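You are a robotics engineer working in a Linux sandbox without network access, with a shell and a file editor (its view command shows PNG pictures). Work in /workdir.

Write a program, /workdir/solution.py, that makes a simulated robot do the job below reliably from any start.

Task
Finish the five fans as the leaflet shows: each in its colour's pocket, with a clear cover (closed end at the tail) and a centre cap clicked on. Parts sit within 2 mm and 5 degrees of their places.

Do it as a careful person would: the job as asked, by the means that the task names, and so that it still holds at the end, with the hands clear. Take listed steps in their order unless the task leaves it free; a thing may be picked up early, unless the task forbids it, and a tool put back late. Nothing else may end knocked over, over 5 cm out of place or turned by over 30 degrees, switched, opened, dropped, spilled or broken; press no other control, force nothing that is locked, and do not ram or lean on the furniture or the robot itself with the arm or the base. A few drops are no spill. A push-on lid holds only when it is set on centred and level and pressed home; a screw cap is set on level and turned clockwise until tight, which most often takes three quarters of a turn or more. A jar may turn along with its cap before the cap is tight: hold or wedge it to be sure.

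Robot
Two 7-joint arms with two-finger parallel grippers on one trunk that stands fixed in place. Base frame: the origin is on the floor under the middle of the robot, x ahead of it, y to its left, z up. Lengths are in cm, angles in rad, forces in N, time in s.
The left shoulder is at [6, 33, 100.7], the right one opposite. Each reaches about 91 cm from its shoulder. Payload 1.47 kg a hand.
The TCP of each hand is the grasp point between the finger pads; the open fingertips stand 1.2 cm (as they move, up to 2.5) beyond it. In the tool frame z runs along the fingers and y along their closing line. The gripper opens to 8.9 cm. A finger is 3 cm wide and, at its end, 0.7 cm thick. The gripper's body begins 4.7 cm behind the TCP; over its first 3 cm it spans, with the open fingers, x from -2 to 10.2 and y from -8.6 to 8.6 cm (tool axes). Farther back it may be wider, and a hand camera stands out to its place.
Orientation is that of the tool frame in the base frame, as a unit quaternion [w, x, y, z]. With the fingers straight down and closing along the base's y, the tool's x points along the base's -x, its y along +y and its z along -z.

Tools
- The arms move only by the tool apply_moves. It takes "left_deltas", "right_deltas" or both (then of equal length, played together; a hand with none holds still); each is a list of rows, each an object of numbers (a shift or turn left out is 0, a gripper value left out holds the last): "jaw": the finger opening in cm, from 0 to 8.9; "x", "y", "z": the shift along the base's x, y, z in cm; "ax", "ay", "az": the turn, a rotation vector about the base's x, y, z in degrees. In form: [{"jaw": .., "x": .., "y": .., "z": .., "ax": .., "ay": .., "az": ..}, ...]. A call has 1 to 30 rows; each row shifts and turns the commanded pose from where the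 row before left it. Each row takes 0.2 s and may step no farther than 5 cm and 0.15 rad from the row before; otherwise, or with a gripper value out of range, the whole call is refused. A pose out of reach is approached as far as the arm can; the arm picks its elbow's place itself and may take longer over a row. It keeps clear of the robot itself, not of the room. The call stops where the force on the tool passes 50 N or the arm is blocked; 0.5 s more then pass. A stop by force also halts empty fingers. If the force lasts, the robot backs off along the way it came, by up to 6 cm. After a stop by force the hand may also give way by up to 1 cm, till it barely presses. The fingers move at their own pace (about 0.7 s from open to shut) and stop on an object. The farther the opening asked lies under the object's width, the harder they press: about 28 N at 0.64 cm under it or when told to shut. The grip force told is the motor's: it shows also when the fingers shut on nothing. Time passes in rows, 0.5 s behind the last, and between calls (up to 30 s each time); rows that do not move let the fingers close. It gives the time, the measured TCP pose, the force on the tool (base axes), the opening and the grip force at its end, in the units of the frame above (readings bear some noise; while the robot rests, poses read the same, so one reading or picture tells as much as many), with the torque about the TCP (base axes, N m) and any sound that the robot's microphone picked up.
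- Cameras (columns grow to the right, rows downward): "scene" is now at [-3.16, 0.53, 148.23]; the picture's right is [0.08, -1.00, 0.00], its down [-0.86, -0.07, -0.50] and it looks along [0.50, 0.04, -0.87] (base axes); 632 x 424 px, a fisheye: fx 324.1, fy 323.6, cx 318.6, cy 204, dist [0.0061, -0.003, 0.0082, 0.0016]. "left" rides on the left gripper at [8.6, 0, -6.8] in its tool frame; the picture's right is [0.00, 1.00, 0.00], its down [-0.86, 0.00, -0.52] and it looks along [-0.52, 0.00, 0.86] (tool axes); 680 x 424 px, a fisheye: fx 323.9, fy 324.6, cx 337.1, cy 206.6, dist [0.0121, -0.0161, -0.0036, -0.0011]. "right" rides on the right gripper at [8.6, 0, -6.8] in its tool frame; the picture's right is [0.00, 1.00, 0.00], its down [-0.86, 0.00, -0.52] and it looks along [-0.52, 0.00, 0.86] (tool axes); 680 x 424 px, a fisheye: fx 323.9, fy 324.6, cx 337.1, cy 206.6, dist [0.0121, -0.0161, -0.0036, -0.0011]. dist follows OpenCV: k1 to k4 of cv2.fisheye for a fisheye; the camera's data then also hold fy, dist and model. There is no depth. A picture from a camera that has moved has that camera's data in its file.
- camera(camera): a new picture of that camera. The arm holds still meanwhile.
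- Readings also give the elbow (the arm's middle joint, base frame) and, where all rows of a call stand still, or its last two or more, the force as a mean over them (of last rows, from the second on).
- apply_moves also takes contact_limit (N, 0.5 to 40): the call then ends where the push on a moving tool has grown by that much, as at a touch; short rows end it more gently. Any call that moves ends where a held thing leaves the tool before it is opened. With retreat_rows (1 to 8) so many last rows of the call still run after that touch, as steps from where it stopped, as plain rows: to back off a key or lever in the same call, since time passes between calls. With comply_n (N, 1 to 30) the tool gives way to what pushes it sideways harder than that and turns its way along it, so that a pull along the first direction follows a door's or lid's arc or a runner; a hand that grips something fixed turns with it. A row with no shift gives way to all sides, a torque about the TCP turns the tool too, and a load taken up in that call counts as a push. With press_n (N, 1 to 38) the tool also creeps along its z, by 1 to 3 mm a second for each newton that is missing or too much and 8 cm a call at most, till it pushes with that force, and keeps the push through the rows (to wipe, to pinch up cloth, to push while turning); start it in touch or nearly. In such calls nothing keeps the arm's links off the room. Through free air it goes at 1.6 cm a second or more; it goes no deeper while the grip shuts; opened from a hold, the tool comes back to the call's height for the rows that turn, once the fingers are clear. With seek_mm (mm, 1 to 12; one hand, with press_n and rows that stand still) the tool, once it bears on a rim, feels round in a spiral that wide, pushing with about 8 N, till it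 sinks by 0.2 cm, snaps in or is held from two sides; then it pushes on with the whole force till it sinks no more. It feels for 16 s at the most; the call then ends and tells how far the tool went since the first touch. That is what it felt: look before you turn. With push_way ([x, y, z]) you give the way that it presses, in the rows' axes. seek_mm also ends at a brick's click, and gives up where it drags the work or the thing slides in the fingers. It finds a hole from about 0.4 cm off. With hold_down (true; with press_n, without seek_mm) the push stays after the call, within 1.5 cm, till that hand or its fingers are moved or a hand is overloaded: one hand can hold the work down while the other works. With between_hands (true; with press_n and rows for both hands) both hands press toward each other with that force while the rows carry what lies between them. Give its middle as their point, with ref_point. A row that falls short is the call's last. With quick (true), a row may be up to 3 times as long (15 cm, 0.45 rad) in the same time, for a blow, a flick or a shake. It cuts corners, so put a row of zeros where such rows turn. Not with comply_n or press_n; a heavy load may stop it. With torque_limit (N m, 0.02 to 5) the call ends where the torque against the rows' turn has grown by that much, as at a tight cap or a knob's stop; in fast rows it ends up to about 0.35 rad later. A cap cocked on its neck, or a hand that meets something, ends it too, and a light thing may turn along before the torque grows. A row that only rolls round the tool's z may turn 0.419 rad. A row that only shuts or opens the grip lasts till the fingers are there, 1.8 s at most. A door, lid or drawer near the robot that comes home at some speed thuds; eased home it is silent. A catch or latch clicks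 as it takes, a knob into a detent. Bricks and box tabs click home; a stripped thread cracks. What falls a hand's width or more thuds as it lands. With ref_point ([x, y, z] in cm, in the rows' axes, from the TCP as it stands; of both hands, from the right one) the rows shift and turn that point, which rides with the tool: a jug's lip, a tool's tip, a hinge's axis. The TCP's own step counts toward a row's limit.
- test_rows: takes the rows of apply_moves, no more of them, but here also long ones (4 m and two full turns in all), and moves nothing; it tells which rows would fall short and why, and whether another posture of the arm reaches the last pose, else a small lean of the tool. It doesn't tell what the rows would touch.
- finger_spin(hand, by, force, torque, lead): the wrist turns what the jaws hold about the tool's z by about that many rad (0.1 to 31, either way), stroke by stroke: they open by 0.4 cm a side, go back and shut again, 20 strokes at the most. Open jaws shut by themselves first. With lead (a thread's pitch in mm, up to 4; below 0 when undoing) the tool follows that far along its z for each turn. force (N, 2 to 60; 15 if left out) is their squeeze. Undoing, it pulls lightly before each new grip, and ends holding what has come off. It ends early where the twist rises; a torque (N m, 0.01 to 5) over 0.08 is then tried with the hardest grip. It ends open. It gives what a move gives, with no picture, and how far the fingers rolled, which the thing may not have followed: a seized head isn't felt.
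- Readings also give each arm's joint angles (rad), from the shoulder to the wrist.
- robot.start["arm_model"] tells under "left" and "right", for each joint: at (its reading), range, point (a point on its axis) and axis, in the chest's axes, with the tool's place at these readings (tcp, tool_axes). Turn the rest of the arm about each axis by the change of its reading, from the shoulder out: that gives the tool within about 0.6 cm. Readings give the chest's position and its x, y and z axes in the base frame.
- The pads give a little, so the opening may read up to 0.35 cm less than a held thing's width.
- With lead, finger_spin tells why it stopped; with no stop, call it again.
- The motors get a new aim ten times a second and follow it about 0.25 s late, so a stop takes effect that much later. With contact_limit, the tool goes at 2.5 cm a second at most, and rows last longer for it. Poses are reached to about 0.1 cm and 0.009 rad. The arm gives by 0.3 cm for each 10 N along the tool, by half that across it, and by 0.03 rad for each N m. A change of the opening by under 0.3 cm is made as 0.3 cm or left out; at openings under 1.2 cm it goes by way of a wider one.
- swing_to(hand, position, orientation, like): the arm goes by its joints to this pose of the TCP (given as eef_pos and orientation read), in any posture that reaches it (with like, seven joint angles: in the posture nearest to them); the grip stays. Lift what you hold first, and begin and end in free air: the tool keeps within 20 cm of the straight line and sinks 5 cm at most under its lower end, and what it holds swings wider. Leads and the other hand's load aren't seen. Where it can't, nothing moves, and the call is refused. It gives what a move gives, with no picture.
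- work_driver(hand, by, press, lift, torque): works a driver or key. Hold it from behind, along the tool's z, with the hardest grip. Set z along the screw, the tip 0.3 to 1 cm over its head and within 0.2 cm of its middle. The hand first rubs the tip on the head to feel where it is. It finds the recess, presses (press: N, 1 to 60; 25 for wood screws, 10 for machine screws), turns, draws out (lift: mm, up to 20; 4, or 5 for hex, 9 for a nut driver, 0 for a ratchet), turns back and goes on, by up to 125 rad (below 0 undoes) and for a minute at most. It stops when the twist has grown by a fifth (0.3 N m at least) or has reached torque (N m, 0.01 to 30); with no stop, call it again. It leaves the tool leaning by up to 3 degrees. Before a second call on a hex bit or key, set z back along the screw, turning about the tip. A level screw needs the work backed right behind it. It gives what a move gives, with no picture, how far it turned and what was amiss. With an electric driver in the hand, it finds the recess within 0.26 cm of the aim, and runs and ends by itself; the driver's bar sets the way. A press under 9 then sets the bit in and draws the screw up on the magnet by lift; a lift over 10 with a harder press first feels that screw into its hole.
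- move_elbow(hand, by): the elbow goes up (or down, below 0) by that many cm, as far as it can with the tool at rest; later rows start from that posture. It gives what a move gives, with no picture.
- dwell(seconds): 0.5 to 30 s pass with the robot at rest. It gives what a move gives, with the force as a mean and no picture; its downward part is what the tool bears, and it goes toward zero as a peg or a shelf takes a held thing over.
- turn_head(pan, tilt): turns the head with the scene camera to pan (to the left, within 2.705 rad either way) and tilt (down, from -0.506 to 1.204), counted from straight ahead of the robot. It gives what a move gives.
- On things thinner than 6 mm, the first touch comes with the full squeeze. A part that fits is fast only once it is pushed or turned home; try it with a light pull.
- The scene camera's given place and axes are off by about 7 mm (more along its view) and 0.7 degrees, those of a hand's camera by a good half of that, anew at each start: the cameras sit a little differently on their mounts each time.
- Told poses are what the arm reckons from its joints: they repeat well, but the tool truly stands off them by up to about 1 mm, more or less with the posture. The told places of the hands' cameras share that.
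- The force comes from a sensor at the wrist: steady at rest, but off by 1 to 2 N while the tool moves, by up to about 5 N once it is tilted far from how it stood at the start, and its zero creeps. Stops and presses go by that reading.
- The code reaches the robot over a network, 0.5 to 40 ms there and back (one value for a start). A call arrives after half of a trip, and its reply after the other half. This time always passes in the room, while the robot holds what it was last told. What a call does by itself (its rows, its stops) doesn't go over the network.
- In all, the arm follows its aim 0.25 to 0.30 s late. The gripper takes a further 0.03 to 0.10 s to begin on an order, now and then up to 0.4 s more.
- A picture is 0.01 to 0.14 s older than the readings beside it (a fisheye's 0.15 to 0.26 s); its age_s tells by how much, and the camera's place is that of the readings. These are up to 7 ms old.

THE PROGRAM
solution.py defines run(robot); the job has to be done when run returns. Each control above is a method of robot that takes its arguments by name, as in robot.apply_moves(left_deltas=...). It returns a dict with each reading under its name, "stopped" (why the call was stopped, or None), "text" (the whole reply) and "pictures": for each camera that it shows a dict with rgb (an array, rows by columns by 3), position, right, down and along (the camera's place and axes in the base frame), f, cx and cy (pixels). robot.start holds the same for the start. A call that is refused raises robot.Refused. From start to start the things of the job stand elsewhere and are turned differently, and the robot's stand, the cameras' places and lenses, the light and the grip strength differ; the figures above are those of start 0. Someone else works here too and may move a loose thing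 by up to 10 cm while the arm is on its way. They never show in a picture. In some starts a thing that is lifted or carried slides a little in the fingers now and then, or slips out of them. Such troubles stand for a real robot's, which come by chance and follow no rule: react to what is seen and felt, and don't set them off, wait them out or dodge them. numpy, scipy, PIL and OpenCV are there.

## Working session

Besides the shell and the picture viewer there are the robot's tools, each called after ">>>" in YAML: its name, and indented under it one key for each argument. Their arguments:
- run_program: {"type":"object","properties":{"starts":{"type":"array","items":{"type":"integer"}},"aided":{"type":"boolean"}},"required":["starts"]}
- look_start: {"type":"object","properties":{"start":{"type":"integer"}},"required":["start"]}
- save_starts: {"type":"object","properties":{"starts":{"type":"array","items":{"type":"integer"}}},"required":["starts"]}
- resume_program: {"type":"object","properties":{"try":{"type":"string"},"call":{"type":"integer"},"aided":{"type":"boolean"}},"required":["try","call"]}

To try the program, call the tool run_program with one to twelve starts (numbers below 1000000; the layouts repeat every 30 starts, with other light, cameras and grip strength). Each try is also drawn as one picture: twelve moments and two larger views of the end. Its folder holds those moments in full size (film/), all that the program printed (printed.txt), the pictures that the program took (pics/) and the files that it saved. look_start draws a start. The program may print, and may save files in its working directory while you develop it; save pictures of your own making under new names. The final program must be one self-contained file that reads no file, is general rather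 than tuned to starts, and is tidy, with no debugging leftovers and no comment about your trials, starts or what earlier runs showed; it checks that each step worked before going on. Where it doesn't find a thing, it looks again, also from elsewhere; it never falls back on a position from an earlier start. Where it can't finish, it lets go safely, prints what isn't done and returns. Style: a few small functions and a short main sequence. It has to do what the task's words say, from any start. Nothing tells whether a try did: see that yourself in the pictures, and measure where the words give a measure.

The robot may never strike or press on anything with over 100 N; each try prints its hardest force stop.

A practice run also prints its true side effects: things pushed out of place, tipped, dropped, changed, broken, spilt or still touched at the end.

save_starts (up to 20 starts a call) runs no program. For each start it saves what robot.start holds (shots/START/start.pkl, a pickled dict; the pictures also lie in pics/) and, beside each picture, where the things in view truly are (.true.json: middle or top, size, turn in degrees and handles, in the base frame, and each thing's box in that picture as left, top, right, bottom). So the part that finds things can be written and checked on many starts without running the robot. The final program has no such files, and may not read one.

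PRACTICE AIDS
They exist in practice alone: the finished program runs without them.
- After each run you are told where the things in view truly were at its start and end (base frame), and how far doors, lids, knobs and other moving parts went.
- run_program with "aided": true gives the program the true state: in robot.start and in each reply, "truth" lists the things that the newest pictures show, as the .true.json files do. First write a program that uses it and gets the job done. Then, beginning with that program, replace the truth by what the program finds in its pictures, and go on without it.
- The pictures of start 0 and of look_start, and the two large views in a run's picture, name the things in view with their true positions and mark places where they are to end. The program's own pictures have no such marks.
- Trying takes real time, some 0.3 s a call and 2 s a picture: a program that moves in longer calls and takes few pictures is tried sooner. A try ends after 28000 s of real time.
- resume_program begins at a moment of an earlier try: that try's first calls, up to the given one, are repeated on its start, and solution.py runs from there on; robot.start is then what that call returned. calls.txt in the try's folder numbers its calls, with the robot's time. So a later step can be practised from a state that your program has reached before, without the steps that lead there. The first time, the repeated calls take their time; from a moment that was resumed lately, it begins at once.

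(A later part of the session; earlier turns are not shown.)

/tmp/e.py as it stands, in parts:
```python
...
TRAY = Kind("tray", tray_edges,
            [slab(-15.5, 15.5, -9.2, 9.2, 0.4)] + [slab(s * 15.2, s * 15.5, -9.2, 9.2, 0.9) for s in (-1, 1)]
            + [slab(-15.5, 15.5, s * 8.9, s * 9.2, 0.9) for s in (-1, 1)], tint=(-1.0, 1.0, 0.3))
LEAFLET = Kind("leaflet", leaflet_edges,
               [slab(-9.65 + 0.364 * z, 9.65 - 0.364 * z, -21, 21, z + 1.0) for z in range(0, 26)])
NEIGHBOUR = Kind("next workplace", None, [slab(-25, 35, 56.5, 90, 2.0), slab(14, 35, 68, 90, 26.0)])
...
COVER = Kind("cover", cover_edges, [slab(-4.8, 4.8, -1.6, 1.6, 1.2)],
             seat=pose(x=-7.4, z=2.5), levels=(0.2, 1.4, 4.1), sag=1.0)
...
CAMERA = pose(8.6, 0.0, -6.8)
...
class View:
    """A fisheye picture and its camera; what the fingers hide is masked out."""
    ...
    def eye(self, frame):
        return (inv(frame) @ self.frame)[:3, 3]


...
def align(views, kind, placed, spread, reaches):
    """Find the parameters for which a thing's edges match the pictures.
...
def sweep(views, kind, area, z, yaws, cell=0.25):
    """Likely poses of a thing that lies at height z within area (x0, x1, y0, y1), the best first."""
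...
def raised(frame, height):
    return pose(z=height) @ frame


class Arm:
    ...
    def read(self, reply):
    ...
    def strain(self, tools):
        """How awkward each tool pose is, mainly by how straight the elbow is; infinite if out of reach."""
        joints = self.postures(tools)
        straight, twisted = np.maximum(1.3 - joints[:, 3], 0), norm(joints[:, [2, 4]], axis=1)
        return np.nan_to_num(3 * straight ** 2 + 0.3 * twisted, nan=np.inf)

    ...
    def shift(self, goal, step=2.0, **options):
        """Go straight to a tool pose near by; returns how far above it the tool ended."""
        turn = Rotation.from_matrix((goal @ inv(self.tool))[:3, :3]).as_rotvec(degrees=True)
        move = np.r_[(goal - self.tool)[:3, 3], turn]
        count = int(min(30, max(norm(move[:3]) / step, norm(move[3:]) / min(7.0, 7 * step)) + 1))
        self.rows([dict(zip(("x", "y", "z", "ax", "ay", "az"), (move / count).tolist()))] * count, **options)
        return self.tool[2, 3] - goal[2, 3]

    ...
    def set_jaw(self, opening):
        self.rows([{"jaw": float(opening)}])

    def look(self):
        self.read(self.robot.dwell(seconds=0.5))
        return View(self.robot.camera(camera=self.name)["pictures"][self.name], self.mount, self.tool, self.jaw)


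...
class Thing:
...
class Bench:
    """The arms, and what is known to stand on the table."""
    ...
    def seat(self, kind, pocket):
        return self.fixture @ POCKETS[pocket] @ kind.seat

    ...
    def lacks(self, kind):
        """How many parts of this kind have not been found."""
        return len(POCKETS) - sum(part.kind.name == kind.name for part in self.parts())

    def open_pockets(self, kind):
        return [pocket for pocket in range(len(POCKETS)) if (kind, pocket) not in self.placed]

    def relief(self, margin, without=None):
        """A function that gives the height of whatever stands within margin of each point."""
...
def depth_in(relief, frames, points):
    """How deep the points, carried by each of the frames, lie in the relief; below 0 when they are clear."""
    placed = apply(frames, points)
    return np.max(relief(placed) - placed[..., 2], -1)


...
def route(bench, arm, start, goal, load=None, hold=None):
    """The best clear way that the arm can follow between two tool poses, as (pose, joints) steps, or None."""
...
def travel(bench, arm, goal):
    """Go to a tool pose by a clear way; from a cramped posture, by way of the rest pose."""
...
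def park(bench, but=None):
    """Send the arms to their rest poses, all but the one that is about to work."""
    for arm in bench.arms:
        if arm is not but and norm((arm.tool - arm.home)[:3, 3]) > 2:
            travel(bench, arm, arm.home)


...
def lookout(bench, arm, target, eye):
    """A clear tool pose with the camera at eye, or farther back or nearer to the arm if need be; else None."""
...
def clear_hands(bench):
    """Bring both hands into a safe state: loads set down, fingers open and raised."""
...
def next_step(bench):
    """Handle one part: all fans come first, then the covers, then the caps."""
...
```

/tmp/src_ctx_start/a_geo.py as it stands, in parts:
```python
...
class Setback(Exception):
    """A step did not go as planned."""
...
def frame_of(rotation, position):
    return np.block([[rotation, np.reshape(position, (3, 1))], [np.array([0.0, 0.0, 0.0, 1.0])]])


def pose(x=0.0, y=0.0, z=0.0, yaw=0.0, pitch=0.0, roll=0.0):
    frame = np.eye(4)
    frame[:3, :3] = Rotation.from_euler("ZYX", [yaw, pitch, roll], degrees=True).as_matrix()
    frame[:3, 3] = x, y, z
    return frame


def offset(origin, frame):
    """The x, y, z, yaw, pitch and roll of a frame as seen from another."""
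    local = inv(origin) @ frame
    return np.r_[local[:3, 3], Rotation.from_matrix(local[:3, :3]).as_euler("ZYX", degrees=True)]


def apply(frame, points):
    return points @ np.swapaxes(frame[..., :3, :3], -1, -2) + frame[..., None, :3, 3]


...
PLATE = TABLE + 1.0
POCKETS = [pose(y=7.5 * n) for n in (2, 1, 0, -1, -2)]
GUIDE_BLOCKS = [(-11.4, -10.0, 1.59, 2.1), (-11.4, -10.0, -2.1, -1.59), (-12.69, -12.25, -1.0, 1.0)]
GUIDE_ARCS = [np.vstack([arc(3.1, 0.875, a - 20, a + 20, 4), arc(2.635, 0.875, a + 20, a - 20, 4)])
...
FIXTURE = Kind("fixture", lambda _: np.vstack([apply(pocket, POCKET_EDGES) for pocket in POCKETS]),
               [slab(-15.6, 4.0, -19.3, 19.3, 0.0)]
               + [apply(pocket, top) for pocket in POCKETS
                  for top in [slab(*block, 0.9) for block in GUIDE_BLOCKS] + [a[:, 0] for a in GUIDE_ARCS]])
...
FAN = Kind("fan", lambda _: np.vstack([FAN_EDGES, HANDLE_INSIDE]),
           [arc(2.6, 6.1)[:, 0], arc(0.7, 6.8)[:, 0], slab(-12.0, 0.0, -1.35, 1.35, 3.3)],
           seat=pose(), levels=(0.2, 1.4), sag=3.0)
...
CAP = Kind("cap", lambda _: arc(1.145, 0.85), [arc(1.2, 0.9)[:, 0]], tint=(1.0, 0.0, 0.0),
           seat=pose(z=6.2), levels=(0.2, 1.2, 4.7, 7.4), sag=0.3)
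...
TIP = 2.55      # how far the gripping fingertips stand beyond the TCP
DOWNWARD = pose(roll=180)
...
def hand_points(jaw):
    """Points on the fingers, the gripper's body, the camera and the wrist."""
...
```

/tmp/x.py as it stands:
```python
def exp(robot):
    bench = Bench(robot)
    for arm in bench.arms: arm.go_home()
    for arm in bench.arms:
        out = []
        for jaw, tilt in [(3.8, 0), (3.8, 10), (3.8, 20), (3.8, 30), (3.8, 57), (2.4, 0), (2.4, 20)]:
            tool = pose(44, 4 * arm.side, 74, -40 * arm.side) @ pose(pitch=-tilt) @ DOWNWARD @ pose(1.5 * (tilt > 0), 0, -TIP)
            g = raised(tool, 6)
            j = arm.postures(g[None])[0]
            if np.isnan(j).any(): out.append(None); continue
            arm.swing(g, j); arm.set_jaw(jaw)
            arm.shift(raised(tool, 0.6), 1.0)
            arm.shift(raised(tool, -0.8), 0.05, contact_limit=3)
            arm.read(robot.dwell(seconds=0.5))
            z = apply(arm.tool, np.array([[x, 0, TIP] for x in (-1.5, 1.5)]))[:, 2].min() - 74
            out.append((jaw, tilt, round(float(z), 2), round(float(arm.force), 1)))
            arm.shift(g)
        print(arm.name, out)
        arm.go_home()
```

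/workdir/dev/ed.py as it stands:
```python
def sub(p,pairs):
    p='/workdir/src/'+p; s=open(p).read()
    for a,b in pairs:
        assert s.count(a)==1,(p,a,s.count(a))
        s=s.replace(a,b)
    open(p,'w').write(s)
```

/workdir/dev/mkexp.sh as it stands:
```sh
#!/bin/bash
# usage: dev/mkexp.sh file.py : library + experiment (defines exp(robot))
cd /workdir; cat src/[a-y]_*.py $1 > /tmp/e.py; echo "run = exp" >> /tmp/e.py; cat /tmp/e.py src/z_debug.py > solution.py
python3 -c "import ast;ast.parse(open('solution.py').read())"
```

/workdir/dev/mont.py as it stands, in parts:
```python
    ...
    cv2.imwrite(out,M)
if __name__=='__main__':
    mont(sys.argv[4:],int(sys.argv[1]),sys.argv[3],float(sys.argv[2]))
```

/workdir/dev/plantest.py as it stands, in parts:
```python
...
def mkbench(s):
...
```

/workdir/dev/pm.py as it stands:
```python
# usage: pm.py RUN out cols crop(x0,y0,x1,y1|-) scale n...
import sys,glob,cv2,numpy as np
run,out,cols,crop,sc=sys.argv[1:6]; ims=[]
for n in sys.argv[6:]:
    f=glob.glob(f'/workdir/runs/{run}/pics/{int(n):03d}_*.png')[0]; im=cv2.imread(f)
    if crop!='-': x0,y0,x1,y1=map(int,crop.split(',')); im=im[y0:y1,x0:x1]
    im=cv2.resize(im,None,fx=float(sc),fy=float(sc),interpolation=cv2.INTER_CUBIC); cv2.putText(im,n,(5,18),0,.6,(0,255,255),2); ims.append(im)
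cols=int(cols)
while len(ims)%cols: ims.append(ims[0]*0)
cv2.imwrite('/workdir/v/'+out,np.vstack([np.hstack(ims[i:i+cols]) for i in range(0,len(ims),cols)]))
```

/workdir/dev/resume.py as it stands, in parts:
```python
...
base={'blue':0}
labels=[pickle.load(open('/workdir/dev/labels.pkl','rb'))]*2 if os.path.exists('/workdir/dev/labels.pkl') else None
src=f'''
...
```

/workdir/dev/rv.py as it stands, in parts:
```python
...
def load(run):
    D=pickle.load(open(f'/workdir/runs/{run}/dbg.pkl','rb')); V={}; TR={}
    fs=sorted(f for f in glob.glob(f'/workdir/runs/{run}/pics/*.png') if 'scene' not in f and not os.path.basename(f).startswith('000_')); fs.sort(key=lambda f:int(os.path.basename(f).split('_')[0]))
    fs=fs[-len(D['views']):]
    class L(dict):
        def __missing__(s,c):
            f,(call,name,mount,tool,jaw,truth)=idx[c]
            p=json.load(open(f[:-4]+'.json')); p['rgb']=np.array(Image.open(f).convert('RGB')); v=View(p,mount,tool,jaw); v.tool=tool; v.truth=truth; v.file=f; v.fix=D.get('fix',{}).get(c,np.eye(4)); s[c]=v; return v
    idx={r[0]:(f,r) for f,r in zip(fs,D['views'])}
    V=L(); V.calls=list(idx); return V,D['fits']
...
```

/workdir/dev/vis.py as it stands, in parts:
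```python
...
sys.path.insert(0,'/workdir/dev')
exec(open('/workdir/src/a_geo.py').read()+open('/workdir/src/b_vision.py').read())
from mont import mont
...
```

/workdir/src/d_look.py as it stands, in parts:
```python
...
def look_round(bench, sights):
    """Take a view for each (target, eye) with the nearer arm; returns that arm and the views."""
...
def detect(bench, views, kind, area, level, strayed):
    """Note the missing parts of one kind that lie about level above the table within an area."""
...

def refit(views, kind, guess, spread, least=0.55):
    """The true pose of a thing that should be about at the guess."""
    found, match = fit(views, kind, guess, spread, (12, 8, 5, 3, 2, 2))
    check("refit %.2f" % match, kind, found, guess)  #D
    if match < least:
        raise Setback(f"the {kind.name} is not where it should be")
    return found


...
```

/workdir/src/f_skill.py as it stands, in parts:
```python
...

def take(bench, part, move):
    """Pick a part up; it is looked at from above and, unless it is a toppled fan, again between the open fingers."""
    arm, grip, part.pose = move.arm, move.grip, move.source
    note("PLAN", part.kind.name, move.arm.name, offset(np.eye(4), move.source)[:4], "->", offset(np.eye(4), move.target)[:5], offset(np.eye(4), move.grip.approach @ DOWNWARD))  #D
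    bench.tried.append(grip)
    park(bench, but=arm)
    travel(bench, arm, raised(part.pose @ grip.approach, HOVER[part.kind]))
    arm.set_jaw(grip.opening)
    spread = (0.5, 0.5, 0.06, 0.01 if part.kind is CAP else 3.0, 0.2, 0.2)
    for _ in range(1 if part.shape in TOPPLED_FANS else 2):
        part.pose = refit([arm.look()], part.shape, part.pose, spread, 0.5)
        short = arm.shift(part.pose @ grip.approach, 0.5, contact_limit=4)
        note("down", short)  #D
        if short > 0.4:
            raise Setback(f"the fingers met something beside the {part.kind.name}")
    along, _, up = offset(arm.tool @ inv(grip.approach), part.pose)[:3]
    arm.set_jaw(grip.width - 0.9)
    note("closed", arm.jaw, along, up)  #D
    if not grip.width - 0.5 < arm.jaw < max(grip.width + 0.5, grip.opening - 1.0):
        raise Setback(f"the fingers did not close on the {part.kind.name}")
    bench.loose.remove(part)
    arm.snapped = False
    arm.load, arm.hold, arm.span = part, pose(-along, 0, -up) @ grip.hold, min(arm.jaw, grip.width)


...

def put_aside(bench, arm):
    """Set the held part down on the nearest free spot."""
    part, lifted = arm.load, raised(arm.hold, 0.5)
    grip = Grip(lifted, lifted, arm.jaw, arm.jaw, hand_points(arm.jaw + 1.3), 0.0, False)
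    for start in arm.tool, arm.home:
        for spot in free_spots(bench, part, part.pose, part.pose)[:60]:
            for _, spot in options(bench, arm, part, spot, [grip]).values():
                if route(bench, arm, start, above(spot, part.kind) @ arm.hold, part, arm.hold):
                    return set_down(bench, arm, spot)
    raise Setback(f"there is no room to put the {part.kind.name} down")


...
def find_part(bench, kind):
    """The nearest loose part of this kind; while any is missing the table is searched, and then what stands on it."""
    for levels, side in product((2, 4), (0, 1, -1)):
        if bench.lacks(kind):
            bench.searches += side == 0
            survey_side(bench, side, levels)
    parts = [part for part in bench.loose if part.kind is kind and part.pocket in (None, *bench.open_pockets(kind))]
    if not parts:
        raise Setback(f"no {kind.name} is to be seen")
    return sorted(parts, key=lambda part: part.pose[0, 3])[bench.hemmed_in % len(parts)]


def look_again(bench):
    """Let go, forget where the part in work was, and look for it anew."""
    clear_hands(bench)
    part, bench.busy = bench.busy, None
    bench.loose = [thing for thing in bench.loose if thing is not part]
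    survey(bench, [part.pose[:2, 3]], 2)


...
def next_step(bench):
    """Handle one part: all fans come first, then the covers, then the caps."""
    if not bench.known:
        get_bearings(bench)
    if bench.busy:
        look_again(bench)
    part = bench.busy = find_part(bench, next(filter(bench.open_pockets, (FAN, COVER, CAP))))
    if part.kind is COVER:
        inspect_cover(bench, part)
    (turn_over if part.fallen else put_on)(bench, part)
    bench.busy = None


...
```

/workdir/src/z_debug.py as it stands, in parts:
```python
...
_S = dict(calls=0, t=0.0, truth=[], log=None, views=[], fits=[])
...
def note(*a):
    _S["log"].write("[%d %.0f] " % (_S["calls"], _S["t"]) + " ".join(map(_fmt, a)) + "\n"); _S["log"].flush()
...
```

```bash
cd /workdir; grep -n -B4 -A3 "passed\|SETBACK" runs/037_start124/notes.txt | cut -c1-210 | head -90
```

```text
103-[260 420] lower [0, 0] 1.17 [0.14, -0.07, 1.42, -0.06, 0.06, 0.15]
104-[263 423] lower [0.0, 0.1] 1.11 [0.17, 0.02, 1.35, 0.09, 0.05, -0.41]
105-[266 428] lower [0, 0] 0.26 [0.13, -0.03, 0.5, -0.06, -0.06, 0.15]
106-[267 430] level 0.50 [-0.22, -0.01, 0.58, 0.07, 1.52, 0.03]
107:[267 430] SETBACK the cover does not lie down
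108-[282 449]    >> unlike [0.4, -0.02, -0.0, 2.17, 0.0, 0.95, -0.0] [0.14, -0.02, 0.25, 2.16, 0.01, 0.96, -0.0]
109-[284 450] found 0.97 cover [51.28, 25.97, 74.04, 179.65, -0.01, -0.04] true [-0.02, -0.03, -0.04, 179.35]
110-[293 462] side 1.00 cover [51.29, 26.0, 73.99, -0.37, 0.03, 0.08] true [0.01, -0.0, 0.01, -0.63]
--
135-[328 504] refit 0.98 cover [0.03, 0.01, 0.02, -0.02, -0.07, 0.01] true [0.04, 0.04, -0.04, 0.14]
136-[329 505] down 0.01
137-[330 506] closed 3.25 -0.01 -0.01
138-[333 509]    >> swing_to stopped (right hand): the held thing left the tool; the commanded pose is now the measured one []
139:[333 509] SETBACK the part slipped out of the fingers
140-[345 522] found 0.99 cover [53.98, -28.02, 74.42, 90.58, -0.03, -0.03] true [0.02, -0.02, -0.02, 0.42]
141-[345 522] found 1.00 cap [40.58, -35.37, 73.98, 0.1, 0.01, -0.03] true [0.02, 0.07, -0.03]
142-[354 534] side 0.97 cover [54.01, -28.03, 74.41, 90.37, -0.1, -0.04] true [0.03, 0.01, -0.01, 0.63]
--
224-[508 746] refit 0.88 cap [-0.02, -0.03, -0.0, -0.0, 0.0, 0.0] true [0.04, -0.06, -0.04]
225-[509 747] down 0.05
226-[510 748] closed 2.24 0.02 -0.05
227-[511 749]    >> swing_to stopped (left hand): the held thing left the tool; the commanded pose is now the measured one []
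228:[511 749] SETBACK the part slipped out of the fingers
229-[525 766] found 1.00 cap [41.82, -35.54, 73.98, 0.11, 0.0, 0.0] true [-0.02, 0.04, -0.03]
230-[525 766] PLAN cap left [41.82, -35.54, 74.0, -59.89] -> [63.33, 16.95, 81.2, -15.12, 0.0] [-0.06, 0.0, 3.11, -0.0, -20.0, -0.0]
231-[531 777] refit 0.91 cap [-0.09, 0.1, 0.0, 0.0, 0.0, 0.0] true [0.04, -0.1, -0.05]
--
271-[617 890] refit 0.77 cap [0.0, -0.01, -0.02, -0.0, -0.01, 0.01] true [-0.09, 0.04, -0.25]
272-[618 891] down -0.07
273-[619 893] closed 2.35 -0.01 0.07
274-[622 896]    >> swing_to stopped (right hand): the held thing left the tool; the commanded pose is now the measured one []
275:[622 896] SETBACK the part slipped out of the fingers
276-[634 908] found 1.00 cap [43.69, -50.79, 74.0, 0.09, 0.0, 0.01] true [0.01, 0.09, -0.05]
277-[634 908] PLAN cap right [43.69, -50.79, 74.0, -24.91] -> [63.28, -5.55, 81.21, -0.12, 0.0] [-0.34, 0.0, 2.97, 0.0, -10.0, -0.0]
278-[638 914] refit 0.61 cap [-0.09, 0.08, 0.01, 0.0, 0.0, 0.0] true [9.42, -1.38, -0.05]
279-[639 916] down 0.02
280-[641 917] refit 0.49 cap [0.33, -0.03, -0.01, -0.0, -0.01, 0.0] true [9.09, -1.35, -0.05]
281:[641 917] SETBACK the cap is not where it should be
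282-[653 929] found 1.00 cap [51.58, -55.98, 74.04, 0.06, -0.01, 0.01] true [0.02, 0.08, -0.09]
283-[653 929] PLAN cap right [51.58, -55.98, 74.04, 0.06] -> [63.28, -5.55, 81.21, -0.12, 0.0] [0.0, 0.0, 2.75, 0.0, 0.0, -0.0]
284-[657 934] refit 0.96 cap [0.01, 0.04, -0.02, -0.0, -0.01, 0.0] true [0.01, 0.04, -0.07]
```

```bash
cd /workdir; tail -1 runs/037_start124/notes.txt; uptime; cat > dev/seq.py <<'EOF'
import glob,json,os,sys
run=sys.argv[1]; lo,hi=map(float,sys.argv[2:4]) if len(sys.argv)>2 else (0,1e9)
fs=sorted(glob.glob(f'/workdir/runs/{run}/pics/*.json'),key=lambda f:int(os.path.basename(f).split('_')[0]))[3:]
L=[l.split() for l in open(f'/workdir/runs/{run}/calls.txt')]; t=0; k=0; out=''
for c in L:
    d=float(c[1])-t; t=float(c[1])
    if c[3]=='camera':
        f=fs[k]; k+=1; s=f"\n[{c[0]} t{t:.0f} p{os.path.basename(f)[:-5].replace('_','')[:-3]} {','.join(str(round(x)) for x in json.load(open(f))['position'])}]"
        if out.endswith(']') or len(out.split('\n')[-1])<150: s=' '+s[1:]
    elif c[3]=='dwell': continue
    elif c[3]=='swing_to': s=' s'
    else: s=f' {d:.1f}'
    if lo<t<hi: out+=s
print(out)
EOF
python3 dev/seq.py 033_start124 100 2000
```

```text
[716 1013] cpu 53.31 wall 2845.50
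 07:42:26 up  5:17,  0 users,  load average: 0.00, 0.00, 0.00
 s [81 t101 p096l 83,22,107] s s s 1.1 [87 t118 p104ri 51,27,93] 0.9 1.0 s s s [94 t127 p112l 45,23,107] s [97 t130 p115l 54,40,101] s [100 t134 p119l 54,12,101] s 1.1
[104 t143 p124l 53,34,93] 3.3 [107 t147 p127l 53,34,86] 0.8 1.1 s s s [114 t153 p135l 65,9,92] 3.1 2.9 17.3 1.8 0.9 [121 t180 p144l 64,9,89] s s 0.8 [126 t184 p149l 60,38,93] 3.6
[129 t189 p153l 60,38,86] 0.7 1.0 s s s s s s s s s [142 t203 p167l 65,-6,92] 3.2 2.6 9.3 1.0 0.9 [149 t221 p176l 65,-5,90] s s s 1.5 [155 t229 p182l 63,47,93] 3.6
[158 t233 p186l 63,47,86] 0.8 0.9 s s s s s s s [169 t247 p198l 65,-13,92] 3.0 4.1 0.9 0.9 [175 t257 p204l 64,-13,91] s s s 1.7 [181 t264 p211l 83,50,96] 3.6
[184 t269 p214l 83,50,89] 0.8 0.9 s s s s 0.9 0.9 2.7 s s 1.2 [198 t288 p229l 51,43,101] s [201 t292 p233l 71,57,101] s [204 t295 p236l 71,29,101] s 1.2
[208 t302 p240l 70,44,93] 3.6 [211 t307 p244l 70,44,86] 0.8 0.9 s s s s s s [221 t318 p254l 65,17,92] 3.2 2.9 8.1 0.9 0.9 [228 t335 p262l 65,17,90] s s 1.5
[233 t341 p267l 79,27,93] 3.6 [236 t346 p271l 79,27,86] 0.8 0.9 s s s s s s s [247 t360 p282l 65,2,92] 3.2 3.1 9.8 1.0 1.0 [254 t379 p290l 65,2,90] s s s 1.2
[260 t388 p297ri 50,-2,93] s [263 t391 p300ri 43,-27,93] s s s 1.0 [269 t400 p306l 42,-11,89] 2.0 [272 t403 p310l 42,-11,85] 0.7 1.2 s s s s s s [282 t414 p320l 61,17,92] 2.0 3.5 2.4 1.3 1.7 1.8 1.0 s s
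[293 t434 p332ri 56,-9,93] s [296 t437 p335ri 55,-47,93] s 1.1 [300 t442 p339ri 56,-21,89] 2.2 [303 t446 p342ri 55,-21,86] 0.8 1.1 s s s s s s s [314 t458 p354ri 61,9,92] 2.0 3.5 1.9 1.3 1.8 1.3 1.0 1.1 1.3 3.0 1.7 1.1 s 1.4
[330 t483 p371ri 61,-9,93] s [333 t487 p374ri 62,-47,93] s 1.2 [337 t493 p378ri 61,-21,89] 2.2 [340 t496 p381ri 61,-21,86] 0.8 0.9 s s s s s s s [351 t510 p393ri 61,2,91] 1.9 3.6 2.1 1.3 1.8 1.7 1.0 1.1 1.1 3.0 1.7 0.9 s s s 2.1
[369 t539 p412ri 66,-47,93] s [372 t541 p415ri 69,-6,97] s 1.1 [376 t546 p419ri 68,-21,89] 2.2 [379 t549 p422ri 68,-21,86] 0.8 0.9 s s s s s s s [390 t562 p434ri 61,-6,92] 2.0 3.7 1.3 1.7 1.7 1.8 0.9 1.2 1.1 3.2 1.7 0.9 s s 1.3
[407 t588 p452ri 73,-6,97] s [410 t591 p455ri 74,-47,93] s 1.4 [414 t596 p459ri 73,-21,89] 1.9 [417 t599 p462ri 73,-21,86] 0.7 1.0 s s s s s s s s [429 t614 p475ri 61,-13,91] 2.0 3.7 1.3 1.7 1.7 1.4 0.9 1.2 1.1 3.3 1.8 0.9 s s s 0.9
[447 t644 p493l 44,-40,90] 2.0 [450 t647 p497l 43,-40,87] 0.8 1.7 s 1.0 1.7 s s s 1.3 [461 t661 p508ri 44,-38,101] s [464 t664 p511ri 46,-21,101] s [467 t667 p514ri 46,-49,101] s s s 0.9
[473 t676 p520l 44,-40,90] 1.9 [476 t679 p523l 44,-40,87] 0.8 1.4 s s s s s 0.7 1.3 s 1.5 [489 t696 p537l 30,6,113] s [492 t698 p540l 51,27,101] s [495 t701 p543l 51,-1,101] s s s 1.1
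[501 t713 p549ri 43,15,91] 2.0 [504 t716 p552ri 43,15,88] 0.8 1.4 s s s s s s s s 4.3 0.9 1.0 0.9 1.2 1.3 2.7 0.9 1.6 s s s s [529 t750 p578l 15,5,113] s
[532 t753 p581l 41,27,106] s [535 t756 p585l 40,-4,101] s 1.1 [539 t763 p589l 43,6,89] 2.1 [542 t766 p592l 43,6,85] 0.8 0.9 s s s [549 t773 p599l 68,17,95] 1.0 0.9 3.0 1.8 1.7 1.7 1.2 1.1 3.1 1.8 0.9 s s 1.1
[565 t799 p616ri 57,-42,89] 2.2 [568 t802 p619ri 57,-42,85] 0.7 1.0 s s s s s s [578 t814 p629ri 67,12,94] 1.0 1.1 2.7 1.7 1.8 0.9 1.2 1.1 3.1 1.8 0.9 s s s 2.0
[595 t839 p647ri 60,-45,89] 2.0 [598 t842 p650ri 61,-45,85] 0.7 1.4 s s s s s s s [609 t854 p661ri 68,2,94] 0.9 1.0 2.7 1.8 1.7 1.1 1.1 1.2 2.9 1.8 1.6 s s 1.9
[625 t879 p677ri 66,-50,89] 1.9 [628 t882 p680ri 66,-50,85] 0.7 1.7 s s s s 1.4 1.7 s 2.1 [640 t897 p693ri 45,-27,101] s [643 t900 p696ri 48,-15,101] s
[646 t903 p699ri 48,-44,101] s s s s s 1.7 [654 t917 p707l 41,-28,91] 2.0 [657 t920 p710l 41,-28,88] 0.8 1.8 s s s s s s s s 4.3 1.0 0.9 1.1 1.2 1.1 2.7 1.0 1.5 s s s
[681 t954 p735ri 22,-10,113] s [684 t957 p738ri 40,-8,101] s [687 t960 p741ri 40,-36,101] s s s 1.3 [693 t971 p747l 44,-21,89] 2.0 [696 t974 p750l 44,-21,85] 1.0 1.6 s s s s
[704 t982 p758l 68,-5,95] 0.9 1.0 2.9 1.7 1.8 0.9 1.2 1.2 3.0 1.7 1.1 s s s 2.1 [721 t1010 p776ri 83,-45,89] 2.2 [724 t1014 p779ri 83,-45,85] 0.9 1.4 s s s s s 0.9 1.6 s 1.3
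[737 t1029 p792ri 47,-25,106] s [740 t1031 p795ri 59,-13,101] s [743 t1034 p798ri 59,-41,101] s 1.1 [747 t1039 p803ri 60,-28,89] 1.9 [750 t1042 p806ri 60,-28,86] 0.7 1.7 s s s
[757 t1049 p813ri 68,-13,94] 1.7 0.9 3.0 1.7 1.4 1.1 1.2 1.1 3.1 1.7 1.7 1.0 0.9 0.9 s
```

```bash
cd /workdir; cat > /tmp/e3.py <<'EOF'
import sys,re; sys.path.insert(0,'/workdir/dev')
from ed import sub
sub('a_geo.py',[("""GUIDE_BLOCKS = [""","""GAPS = 7.5 * np.arange(-2.5, 3)     # where the gaps beside the seated fans run
GUIDE_BLOCKS = [""")])
sub('d_look.py',[("""def refit(views""","""def search_gaps(bench):
    \"\"\"While a cap is missing, look straight into each gap beside the seated fans.\"\"\"
    for gap in GAPS:
        if bench.lacks(CAP):
            sights = apply(bench.fixture, np.array([[(-5, gap, 0), (x, gap, 22)] for x in (-14, -3)]))
            _, views = look_round(bench, sights)
            detect(bench, views, CAP, np.repeat(sights[0, 0, :2], 2) + (-11, 9, -2.5, 2.5), 1.2, True)


def refit(views""")])
sub('f_skill.py',[
("""def take(bench, part, move):
""","""def feel_ground(arm):
    \"\"\"Lower the fingertips till they touch what the part lies on, if that is near, and lift them just clear.\"\"\"
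    start = arm.tool
    gap = 0.75 - arm.shift(raised(start, -0.75), 0.05, contact_limit=3)
    note("ground", gap, bool(arm.stopped))  #D
    arm.shift(raised(start, min(0.15 - gap, 0.0)) if arm.stopped else start, 0.2)


def take(bench, part, move):
"""),
("""    along, _, up = offset(""","""    if part.kind is not FAN:
        feel_ground(arm)
    along, _, up = offset("""),
("""def put_aside(bench, arm):
""","""def in_gap(bench, part):
    \"\"\"Whether a cap lies on the plate between the fans' handles, where the open fingers have no room.\"\"\"
    x, y, z = offset(bench.fixture, part.pose)[:3]
    return part.kind is CAP and -15 < x < 0 and abs(y) < 19.3 and abs(z) < 0.7


def draw_out(bench, cap):
    \"\"\"Slide a cap out of its gap and onto the table, under the shut fingertips.\"\"\"
    x, y = offset(bench.fixture, cap.pose)[:2]
    gap = GAPS[np.argmin(np.abs(GAPS - y))]
    spots = [(x - 0.3, np.clip(gap, y - 0.6, y + 0.6)), (x - 1.5, gap), (min(x - 2, -14), gap), (-20.5, gap)]
    arms = sorted(bench.arms, key=lambda arm: norm(cap.pose[:3, 3] - arm.shoulder))
    for margin, tilt, arm in product((0.35, 0.1), (30, 40, 20, 50), arms):
        way = np.array([bench.fixture @ pose(*spot, 0.9, pitch=-tilt) @ DOWNWARD @ pose(1.5, 0, -TIP) for spot in spots])
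        clear = depth_in(bench.relief(margin, cap), way[:3], hand_points(0.0)).max() < -0.05
        if clear and np.isfinite(arm.strain(way)).all() and route(bench, arm, arm.home, raised(way[0], 7.0)):
            break
    else:
        bench.hemmed_in += 1
        raise Setback("no hand can reach the cap between the fans")
    note("DRAW", arm.name, x, y - gap, margin, tilt)  #D
    park(bench, but=arm)
    travel(bench, arm, raised(way[0], 7.0))
    arm.set_jaw(0.0)
    arm.shift(raised(way[0], 6.0), 0.5)
    if arm.shift(raised(way[0], -0.6), 0.25, contact_limit=4) > 1.5:
        raise Setback("the fingers met something over the cap")
    for tool in way[1:]:
        note("draw", offset(bench.fixture, arm.tool @ inv(DOWNWARD @ pose(1.5, 0, -TIP))), arm.force, arm.stopped)  #D
        arm.shift(raised(tool, (arm.tool - tool)[2, 3]), 0.2, press_n=6, push_way=[0, 0, -1])
    note("draw", offset(bench.fixture, arm.tool @ inv(DOWNWARD @ pose(1.5, 0, -TIP))), arm.force, arm.stopped)  #D
    cap.pose = bench.fixture @ pose(*spots[-1], -1.0)
    look_again(bench)


def put_aside(bench, arm):
"""),
("""    for levels, side in product((2, 4), (0, 1, -1)):
""","""    if kind is CAP:
        search_gaps(bench)
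    for levels, side in product((2, 4), (0, 1, -1)):
"""),
("""    (turn_over if part.fallen else put_on)(bench, part)
""","""    (draw_out if in_gap(bench, part) else turn_over if part.fallen else put_on)(bench, part)
"""),
])
EOF
python3 /tmp/e3.py; ./build.sh; cat > dev/offcal.py <<'EOF'
# offline calibration (mount only) from the pictures of a run without notes; prints code for an experiment
import sys; exec(open('/workdir/dev/rv.py').read())
def views_of(run,lo,hi):
    out=[]
    for f in sorted(glob.glob(f'/workdir/runs/{run}/pics/*.png'),key=lambda f:int(os.path.basename(f).split('_')[0])):
        n=int(os.path.basename(f).split('_')[0])
        if lo<=n<=hi and 'scene' not in f:
            p=json.load(open(f[:-4]+'.json')); p['rgb']=np.array(Image.open(f).convert('RGB')); v=View(p)
            cam=frame_of(Rotation.from_matrix(np.transpose([[0,1,0],[-.857,0,-.515],[-.515,0,.857]])).as_matrix(),[8.6,0,-6.8])
            v=View(p,np.eye(4),v.told@inv(cam),8.9); v.side='left' if 'left' in f else 'right'; v.n=n; out.append(v)
    return out
def offcal(run,F):
    V=views_of(run,1,70); res=[]
    for side in 'left','right':
        views=[v for v in V if v.side==side][:6]; told=np.array([v.told for v in views])
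        guess=sweep(views[:1],FIXTURE,np.repeat(F,2)+[-4,4,-4,4],PLATE,np.arange(-3,4),.4)[0]
        def adopt(p):
            for v,f in zip(views,told@pose(*p[:6])): v.frame=f
            return [inv(v.frame)@guess@pose(*p[6:]) for v in views]
        best,m=align(views,FIXTURE,adopt,[.5]*6+[1,1,.02,2,.02,.02],(14,10,6,4,3,2,1.5,1.5)); adopt(best)
        res.append((np.round(best[:6],3).tolist(),np.round(offset(np.eye(4),guess@pose(*best[6:]))[:4],3).tolist(),round(float(m),2)))
    return res
if __name__=='__main__': print(offcal(sys.argv[1],np.array(list(map(float,sys.argv[2:4])))))
EOF
python3 dev/offcal.py 033_start128 63.3 -8; python3 dev/seq.py 033_start128 860 895; sed -n 622,635p runs/033_start128/calls.txt
```

```text
1405 solution.py
[([-0.442, 0.184, 0.8, -0.481, -0.022, -0.6], [63.249, -8.064, 75.035, -0.036], 0.96), ([0.225, -0.296, 0.403, 0.224, -0.49, 0.41], [63.237, -8.01, 74.987, 0.075], 0.97)]
 s s 1.9 [619 t867 p670ri 82,-40,89] 2.2 [622 t870 p673ri 82,-40,85] 0.9 1.6 s s s s 0.7 0.8 s 1.4 [634 t885 p686ri 45,-21,113] s [637 t888 p689ri 66,-9,101] s
[640 t891 p692ri 66,-37,101] s
622 870.4 s camera
623 871.3 s apply_moves
624 872.9 s apply_moves
625 873.8 s swing_to
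626 876.1 s swing_to
627 877.3 s swing_to
628 878.9 s swing_to
629 879.6 s apply_moves
630 880.4 s apply_moves
631 882.5 s swing_to
632 883.9 s apply_moves
633 884.9 s dwell
634 885.0 s camera
635 887.3 s swing_to
```

```bash
cd /workdir; cat > dev/b128.py <<'EOF'
def bench128(robot):
    bench = Bench(robot); bench.known = True
    for arm, m in zip(bench.arms, [[-0.442, 0.184, 0.8, -0.481, -0.022, -0.6], [0.225, -0.296, 0.403, 0.224, -0.49, 0.41]]): arm.mount = pose(*m)
    F = bench.fixture = pose(63.237, -8.01, 74.987, 0.075)
    bench.furniture = [Thing(FIXTURE, F), Thing(NEIGHBOUR, F), Thing(LEAFLET, F @ pose(22.4, 0, -1)), Thing(TRAY, pose(61.3, -40.2, 74))]
    for k in FAN, COVER, CAP:
        for n in range(5 - (k is CAP)): bench.placed[k, n] = Thing(k, bench.seat(k, n))
    return bench
EOF
cat dev/b128.py > /tmp/x.py; cat >> /tmp/x.py <<'EOF'
def exp(robot):
    bench = bench128(robot)
    for _ in range(4):
        if bench.open_pockets(CAP):
            try: next_step(bench)
            except Setback as e: note("SETBACK", e); print(e)
            if not bench.loose and not bench.busy and _ == 0: break
    clear_hands(bench); park(bench)
EOF
cat > /tmp/t.py <<'EOF'
exec(open('/workdir/dev/plantest.py').read().split("if __name__")[0])
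for s in (8,25,6):
  b=mkbench(s); b.loose=[]
  for k in FAN,COVER,CAP:
    for n in range(5-(k is CAP)): b.placed[k,n]=Thing(k,b.seat(k,n))
  for gap in GAPS:
    out=[]
    for x,dy in (-2.1,0),(-3.3,.4),(-3.8,1.15),(-3.8,-1.15),(-8,1.2),(-11,0.4),(-14,0):
        cap=Thing(CAP,b.fixture@pose(x,gap+dy)); y=gap+dy
        if abs(y)>19.3: continue
        spots = [(x - 0.3, np.clip(gap, y - 0.6, y + 0.6)), (x - 1.5, gap), (min(x - 2, -14), gap), (-20.5, gap)]
        arms = sorted(b.arms, key=lambda arm: norm(cap.pose[:3, 3] - arm.shoulder))
        for margin, tilt, arm in product((0.35, 0.1), (30, 40, 20, 50), arms):
            way = np.array([b.fixture @ pose(*spot, 0.9, pitch=-tilt) @ DOWNWARD @ pose(1.5, 0, -TIP) for spot in spots])
            clear = depth_in(b.relief(margin, cap), way[:3], hand_points(0.0)).max() < -0.05
            if clear and np.isfinite(arm.strain(way)).all() and route(b, arm, arm.home, raised(way[0], 7.0)): out.append(f'{arm.name[0]}{tilt}/{margin}'); break
        else: out.append('FAIL')
    sights = apply(b.fixture, np.array([[(-5, gap, 0), (x, gap, 22)] for x in (-14, -3)]))
    arm = min(b.arms, key=lambda arm: norm(np.mean(sights, (0, 1)) - arm.shoulder))
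    print(s,gap,out,[offset(b.fixture,lookout(b,arm,*x)@CAMERA)[:3].round(1).tolist() for x in sights])
EOF
timeout 550 python3 /tmp/t.py
```

```text
8 -18.75 ['FAIL', 'l40/0.35', 'l40/0.1', 'l30/0.1', 'l30/0.35', 'l30/0.35'] [[-11.5, -18.4, 22.0], [-3.0, -18.8, 22.0]]
8 -11.25 ['l50/0.1', 'l40/0.35', 'r30/0.1', 'l40/0.1', 'r30/0.1', 'r30/0.35', 'r30/0.35'] [[-14.0, -11.2, 22.0], [-3.0, -11.2, 22.0]]
8 -3.75 ['FAIL', 'l40/0.35', 'l40/0.1', 'r30/0.1', 'r30/0.1', 'r30/0.35', 'r30/0.35'] [[-14.0, -3.8, 22.0], [-3.0, -3.8, 22.0]]
8 3.75 ['l50/0.1', 'r40/0.35', 'r30/0.1', 'r40/0.1', 'r30/0.1', 'r30/0.35', 'r30/0.35'] [[-15.8, 3.8, 26.4], [-3.0, 3.8, 22.0]]
8 11.25 ['FAIL', 'l40/0.35', 'l30/0.1', 'l30/0.1', 'l30/0.1', 'l30/0.35', 'l30/0.35'] [[-14.0, 11.2, 22.0], [-3.0, 11.2, 22.0]]
8 18.75 ['r50/0.1', 'l40/0.35', 'r40/0.1', 'l30/0.35', 'l30/0.35'] [[-14.0, 18.8, 22.0], [-3.0, 18.8, 22.0]]
25 -18.75 ['FAIL', 'r40/0.35', 'r30/0.1', 'r30/0.1', 'r30/0.35', 'r30/0.35'] [[-14.0, -18.8, 22.0], [-3.0, -18.8, 22.0]]
25 -11.25 ['FAIL', 'l40/0.35', 'l40/0.1', 'r30/0.1', 'l30/0.1', 'l30/0.35', 'l30/0.35'] [[-14.0, -11.2, 22.0], [-3.0, -11.2, 22.0]]
25 -3.75 ['FAIL', 'l40/0.35', 'l30/0.1', 'l40/0.1', 'l30/0.1', 'l30/0.35', 'l30/0.35'] [[-14.0, -3.8, 22.0], [-3.0, -3.8, 22.0]]
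25 3.75 ['FAIL', 'l40/0.35', 'l40/0.1', 'l30/0.1', 'l30/0.1', 'l30/0.35', 'l30/0.35'] [[-14.0, 3.8, 22.0], [-3.0, 3.7, 22.0]]
25 11.25 ['FAIL', 'l40/0.35', 'l30/0.1', 'l40/0.1', 'l30/0.1', 'l30/0.35', 'l30/0.35'] [[-14.0, 11.2, 22.0], [-3.0, 11.2, 22.0]]
25 18.75 ['FAIL', 'l40/0.35', 'l30/0.1', 'l30/0.35', 'l30/0.35'] [[-14.0, 18.8, 22.0], [-3.0, 18.8, 22.0]]
6 -18.75 ['FAIL', 'r40/0.35', 'r30/0.1', 'r30/0.1', 'r30/0.35', 'r30/0.35'] [[-14.0, -18.8, 22.0], [-3.0, -18.8, 22.0]]
6 -11.25 ['FAIL', 'r40/0.35', 'r40/0.1', 'r30/0.1', 'r30/0.1', 'r30/0.35', 'r30/0.35'] [[-14.0, -11.2, 22.0], [-3.0, -11.3, 22.0]]
6 -3.75 ['FAIL', 'r40/0.35', 'r30/0.1', 'r40/0.1', 'r30/0.1', 'r30/0.35', 'r30/0.35'] [[-14.0, -3.8, 22.0], [-3.0, -3.8, 22.0]]
6 3.75 ['FAIL', 'l40/0.35', 'l40/0.1', 'r30/0.1', 'l30/0.1', 'l30/0.35', 'l30/0.35'] [[-14.0, 3.8, 22.0], [-3.0, 3.8, 22.0]]
6 11.25 ['FAIL', 'l40/0.35', 'l30/0.1', 'l40/0.1', 'l30/0.1', 'l30/0.35', 'l30/0.35'] [[-14.0, 11.2, 22.0], [-3.0, 11.2, 22.0]]
6 18.75 ['FAIL', 'l40/0.35', 'l30/0.1', 'l30/0.35', 'l30/0.35'] [[-14.0, 18.8, 22.0], [-3.0, 18.8, 22.0]]
```

```bash
cd /workdir; python3 - <<'EOF'
import sys; sys.path.insert(0,'/workdir/dev')
from ed import sub
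sub('f_skill.py',[("spots = [(x - 0.3, np.clip(gap, y - 0.6, y + 0.6)), (x - 1.5, gap),","spots = [(min(x - 0.3, -3.0), np.clip(gap, y - 0.6, y + 0.6)), (x - 2, gap),")])
EOF
dev/mkexp.sh /tmp/x.py
```

```text
(no output)
```

>>> resume_program:
  try: "033_start128"
  call: 631
  aided: true

```text
start 128: the program ran to its end; ended at 947 s after 35 calls; force stops 0; side effects: none; picture: runs/038_start128/film.png
truly, at the start (base frame, cm): unfinished fan middle [70.2, 26.3, 77.4], turned -91.0 degrees; unfinished fan middle [40.8, 13.7, 77.4], turned -60.0 degrees; unfinished fan middle [68.0, 17.9, 77.4], turned -93.0 degrees; unfinished fan middle [42.5, 31.4, 77.4], turned -114.0 degrees; unfinished fan middle [62.7, 37.6, 77.4], turned -127.0 degrees; handle cover middle [49.3, -38.1, 75.0], turned 3.0 degrees; centre cap middle [38.6, -52.3, 74.4], turned -177.0 degrees; handle cover middle [55.3, -38.1, 75.0], turned -2.0 degrees; centre cap middle [55.3, -46.2, 74.8], turned -90.0 degrees; handle cover middle [61.3, -38.1, 75.0], turned 1.0 degrees; centre cap middle [60.4, -47.2, 74.8], turned 131.0 degrees; handle cover middle [67.3, -38.1, 75.0], turned -4.0 degrees; centre cap middle [65.8, -46.5, 74.8], turned 109.0 degrees; handle cover middle [84.0, -36.2, 74.6], turned -71.0 degrees; centre cap middle [74.9, -40.2, 74.8], turned -70.0 degrees; flat parts tray middle [61.3, -40.2, 74.4], turned -90.0 degrees
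truly, at the end (base frame, cm): unfinished fan middle [58.7, 7.0, 78.4], turned -89.0 degrees; unfinished fan middle [58.7, -0.5, 78.4], turned -90.0 degrees; unfinished fan middle [58.7, -8.0, 78.4], turned -90.0 degrees; unfinished fan middle [58.7, -15.5, 78.4], turned -90.0 degrees; unfinished fan middle [58.7, -22.9, 78.4], turned -90.0 degrees; handle cover middle [55.9, 7.0, 78.1], turned -89.0 degrees; centre cap middle [63.4, 7.1, 81.7], turned -147.0 degrees; handle cover middle [55.9, -0.5, 78.1], turned -90.0 degrees; centre cap middle [63.4, -0.5, 81.7], turned -54.0 degrees; handle cover middle [55.9, -8.0, 78.1], turned -90.0 degrees; centre cap middle [63.4, -7.9, 81.7], turned -154.0 degrees; handle cover middle [55.9, -15.5, 78.1], turned -90.0 degrees; centre cap middle [63.4, -15.4, 81.7], turned 158.0 degrees; handle cover middle [55.9, -22.9, 78.1], turned -90.0 degrees; centre cap middle [58.1, -18.0, 75.5], turned -63.0 degrees; push button middle [49.8, 56.0, 74.4], turned -90.0 degrees
```

```bash
cd /workdir; cut -c1-200 runs/038_start128/notes.txt
```

```text
[13 896] found 1.00 fallen cap [59.52, -18.33, 74.97, 0.08, -0.03, 0.01] 
[13 896] DRAW right -3.73 0.93 0.35 30
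[17 907] draw [-4.02, -10.87, 0.78, 0.05, -30.13, -0.03] 1.02 stopped in row 27 (right hand): the force on the tool changed by as much as was asked; the commanded pose now lies on the row's line, as f
[18 910] draw [-5.49, -11.2, 0.7, -0.31, -30.6, 0.42] 5.77 None
[19 916] draw [-13.82, -11.33, -0.12, -0.26, -30.02, -0.19] 7.85 None
[20 923] draw [-20.4, -11.24, -1.1, -0.11, -29.66, 0.13] 8.34 None
[22 926] by way of home [2.88, 0.44, -2.33, 2.87, 0.32, 0.14, 0.26]
[35 947] cpu 4.37 wall 152.92
```

```bash
cd /workdir; cat dev/b128.py > /tmp/x.py; cat >> /tmp/x.py <<'EOF'
CORNER = DOWNWARD @ pose(1.5, 0, -TIP)
def peek(bench, arm, tag):
    arm.look(); c = [t for t in _S["truth"] if "cap" in t["name"] and t["centre"][2] < 78]
    note(tag, offset(bench.fixture, arm.tool @ inv(CORNER))[:3], arm.force, [(np.round(np.array(t["centre"]) - bench.fixture[:3, 3], 2).tolist(), t["yaw"], t["tilt"]) for t in c])
def exp(robot):
    bench = bench128(robot); arm = bench.arms[1]
    at = lambda x, y, z=0.9: bench.fixture @ pose(x, y, z, pitch=-30) @ CORNER
    arm.set_jaw(8.9); travel(bench, arm, at(-4.03, -10.92, 7.9)); peek(bench, arm, "above")
    arm.set_jaw(0.0); arm.shift(at(-4.03, -10.92, 6.9), 0.5); arm.shift(at(-4.03, -10.92, 0.3), 0.25, contact_limit=4); peek(bench, arm, "down")
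    for x, y in (-4.7, -11.2), (-5.5, -11.5), (-6.3, -11.8), (-7.2, -11.8), (-8.5, -11.8), (-10, -11.8):
        t = at(x, y); arm.shift(raised(t, (arm.tool - t)[2, 3]), 0.2, press_n=6, push_way=[0, 0, -1]); peek(bench, arm, "leg")
EOF
dev/mkexp.sh /tmp/x.py
```

```text
(no output)
```

>>> resume_program:
  try: "033_start128"
  call: 631
  aided: true

```text
start 128: the program ran to its end; ended at 914 s after 27 calls; force stops 0; side effects: none; picture: runs/039_start128/film.png
truly, at the start (base frame, cm): unfinished fan middle [70.2, 26.3, 77.4], turned -91.0 degrees; unfinished fan middle [40.8, 13.7, 77.4], turned -60.0 degrees; unfinished fan middle [68.0, 17.9, 77.4], turned -93.0 degrees; unfinished fan middle [42.5, 31.4, 77.4], turned -114.0 degrees; unfinished fan middle [62.7, 37.6, 77.4], turned -127.0 degrees; handle cover middle [49.3, -38.1, 75.0], turned 3.0 degrees; centre cap middle [38.6, -52.3, 74.4], turned -177.0 degrees; handle cover middle [55.3, -38.1, 75.0], turned -2.0 degrees; centre cap middle [55.3, -46.2, 74.8], turned -90.0 degrees; handle cover middle [61.3, -38.1, 75.0], turned 1.0 degrees; centre cap middle [60.4, -47.2, 74.8], turned 131.0 degrees; handle cover middle [67.3, -38.1, 75.0], turned -4.0 degrees; centre cap middle [65.8, -46.5, 74.8], turned 109.0 degrees; handle cover middle [84.0, -36.2, 74.6], turned -71.0 degrees; centre cap middle [74.9, -40.2, 74.8], turned -70.0 degrees; flat parts tray middle [61.3, -40.2, 74.4], turned -90.0 degrees
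truly, at the end (base frame, cm): unfinished fan middle [58.7, 7.0, 78.4], turned -89.0 degrees; unfinished fan middle [58.7, -0.5, 78.4], turned -90.0 degrees; unfinished fan middle [58.7, -8.0, 78.4], turned -90.0 degrees; unfinished fan middle [58.7, -15.5, 78.4], turned -90.0 degrees; unfinished fan middle [58.7, -22.9, 78.4], turned -90.0 degrees; handle cover middle [55.9, 7.0, 78.1], turned -89.0 degrees; centre cap middle [63.4, 7.1, 81.7], turned -147.0 degrees; handle cover middle [55.9, -0.5, 78.1], turned -90.0 degrees; centre cap middle [63.4, -0.5, 81.7], turned -54.0 degrees; handle cover middle [55.9, -8.0, 78.1], turned -90.0 degrees; centre cap middle [63.4, -7.9, 81.7], turned -154.0 degrees; handle cover middle [55.9, -15.5, 78.1], turned -90.0 degrees; centre cap middle [63.4, -15.4, 81.7], turned 158.0 degrees; handle cover middle [55.9, -22.9, 78.1], turned -90.0 degrees; centre cap middle [59.3, -18.2, 75.5], turned -66.0 degrees; flat parts tray middle [61.3, -40.2, 74.4], turned -90.0 degrees
```

```bash
cd /workdir; cut -c1-200 runs/039_start128/notes.txt; N=$(ls runs/039_start128/pics | grep right.png | grep -v ^000 | cut -d_ -f1 | sort -n | tail -8); python3 dev/pm.py 039_start128 a.png 4 240,150,440,390 1.7 $N
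```

```text
[4 887] above [-3.99, -10.91, 7.89] 0.51 []
[9 896] down [-4.09, -10.96, 0.8] 0.54 [([-3.64, -10.29, 0.51], -72.0, 180)]
[12 899] leg [-4.42, -11.26, 0.69] 5.92 [([-3.84, -10.49, 0.91], -68.0, 150)]
[15 902] leg [-5.71, -11.45, 0.29] 0.36 [([-3.84, -10.29, 0.51], -69.0, 180)]
[18 904] leg [-6.3, -11.79, -0.11] 2.70 [([-4.24, -10.49, 1.01], -64.0, 145)]
[21 907] leg [-6.92, -11.76, -0.12] 6.83 [([-3.94, -10.19, 0.51], -66.0, 180)]
[24 910] leg [-8.41, -11.74, -0.12] 6.64 [([-3.94, -10.19, 0.51], -66.0, 180)]
[27 914] leg [-10.06, -11.81, -0.11] 6.85 [([-3.94, -10.19, 0.51], -66.0, 180)]
[27 914] cpu 0.29 wall 98.40
```

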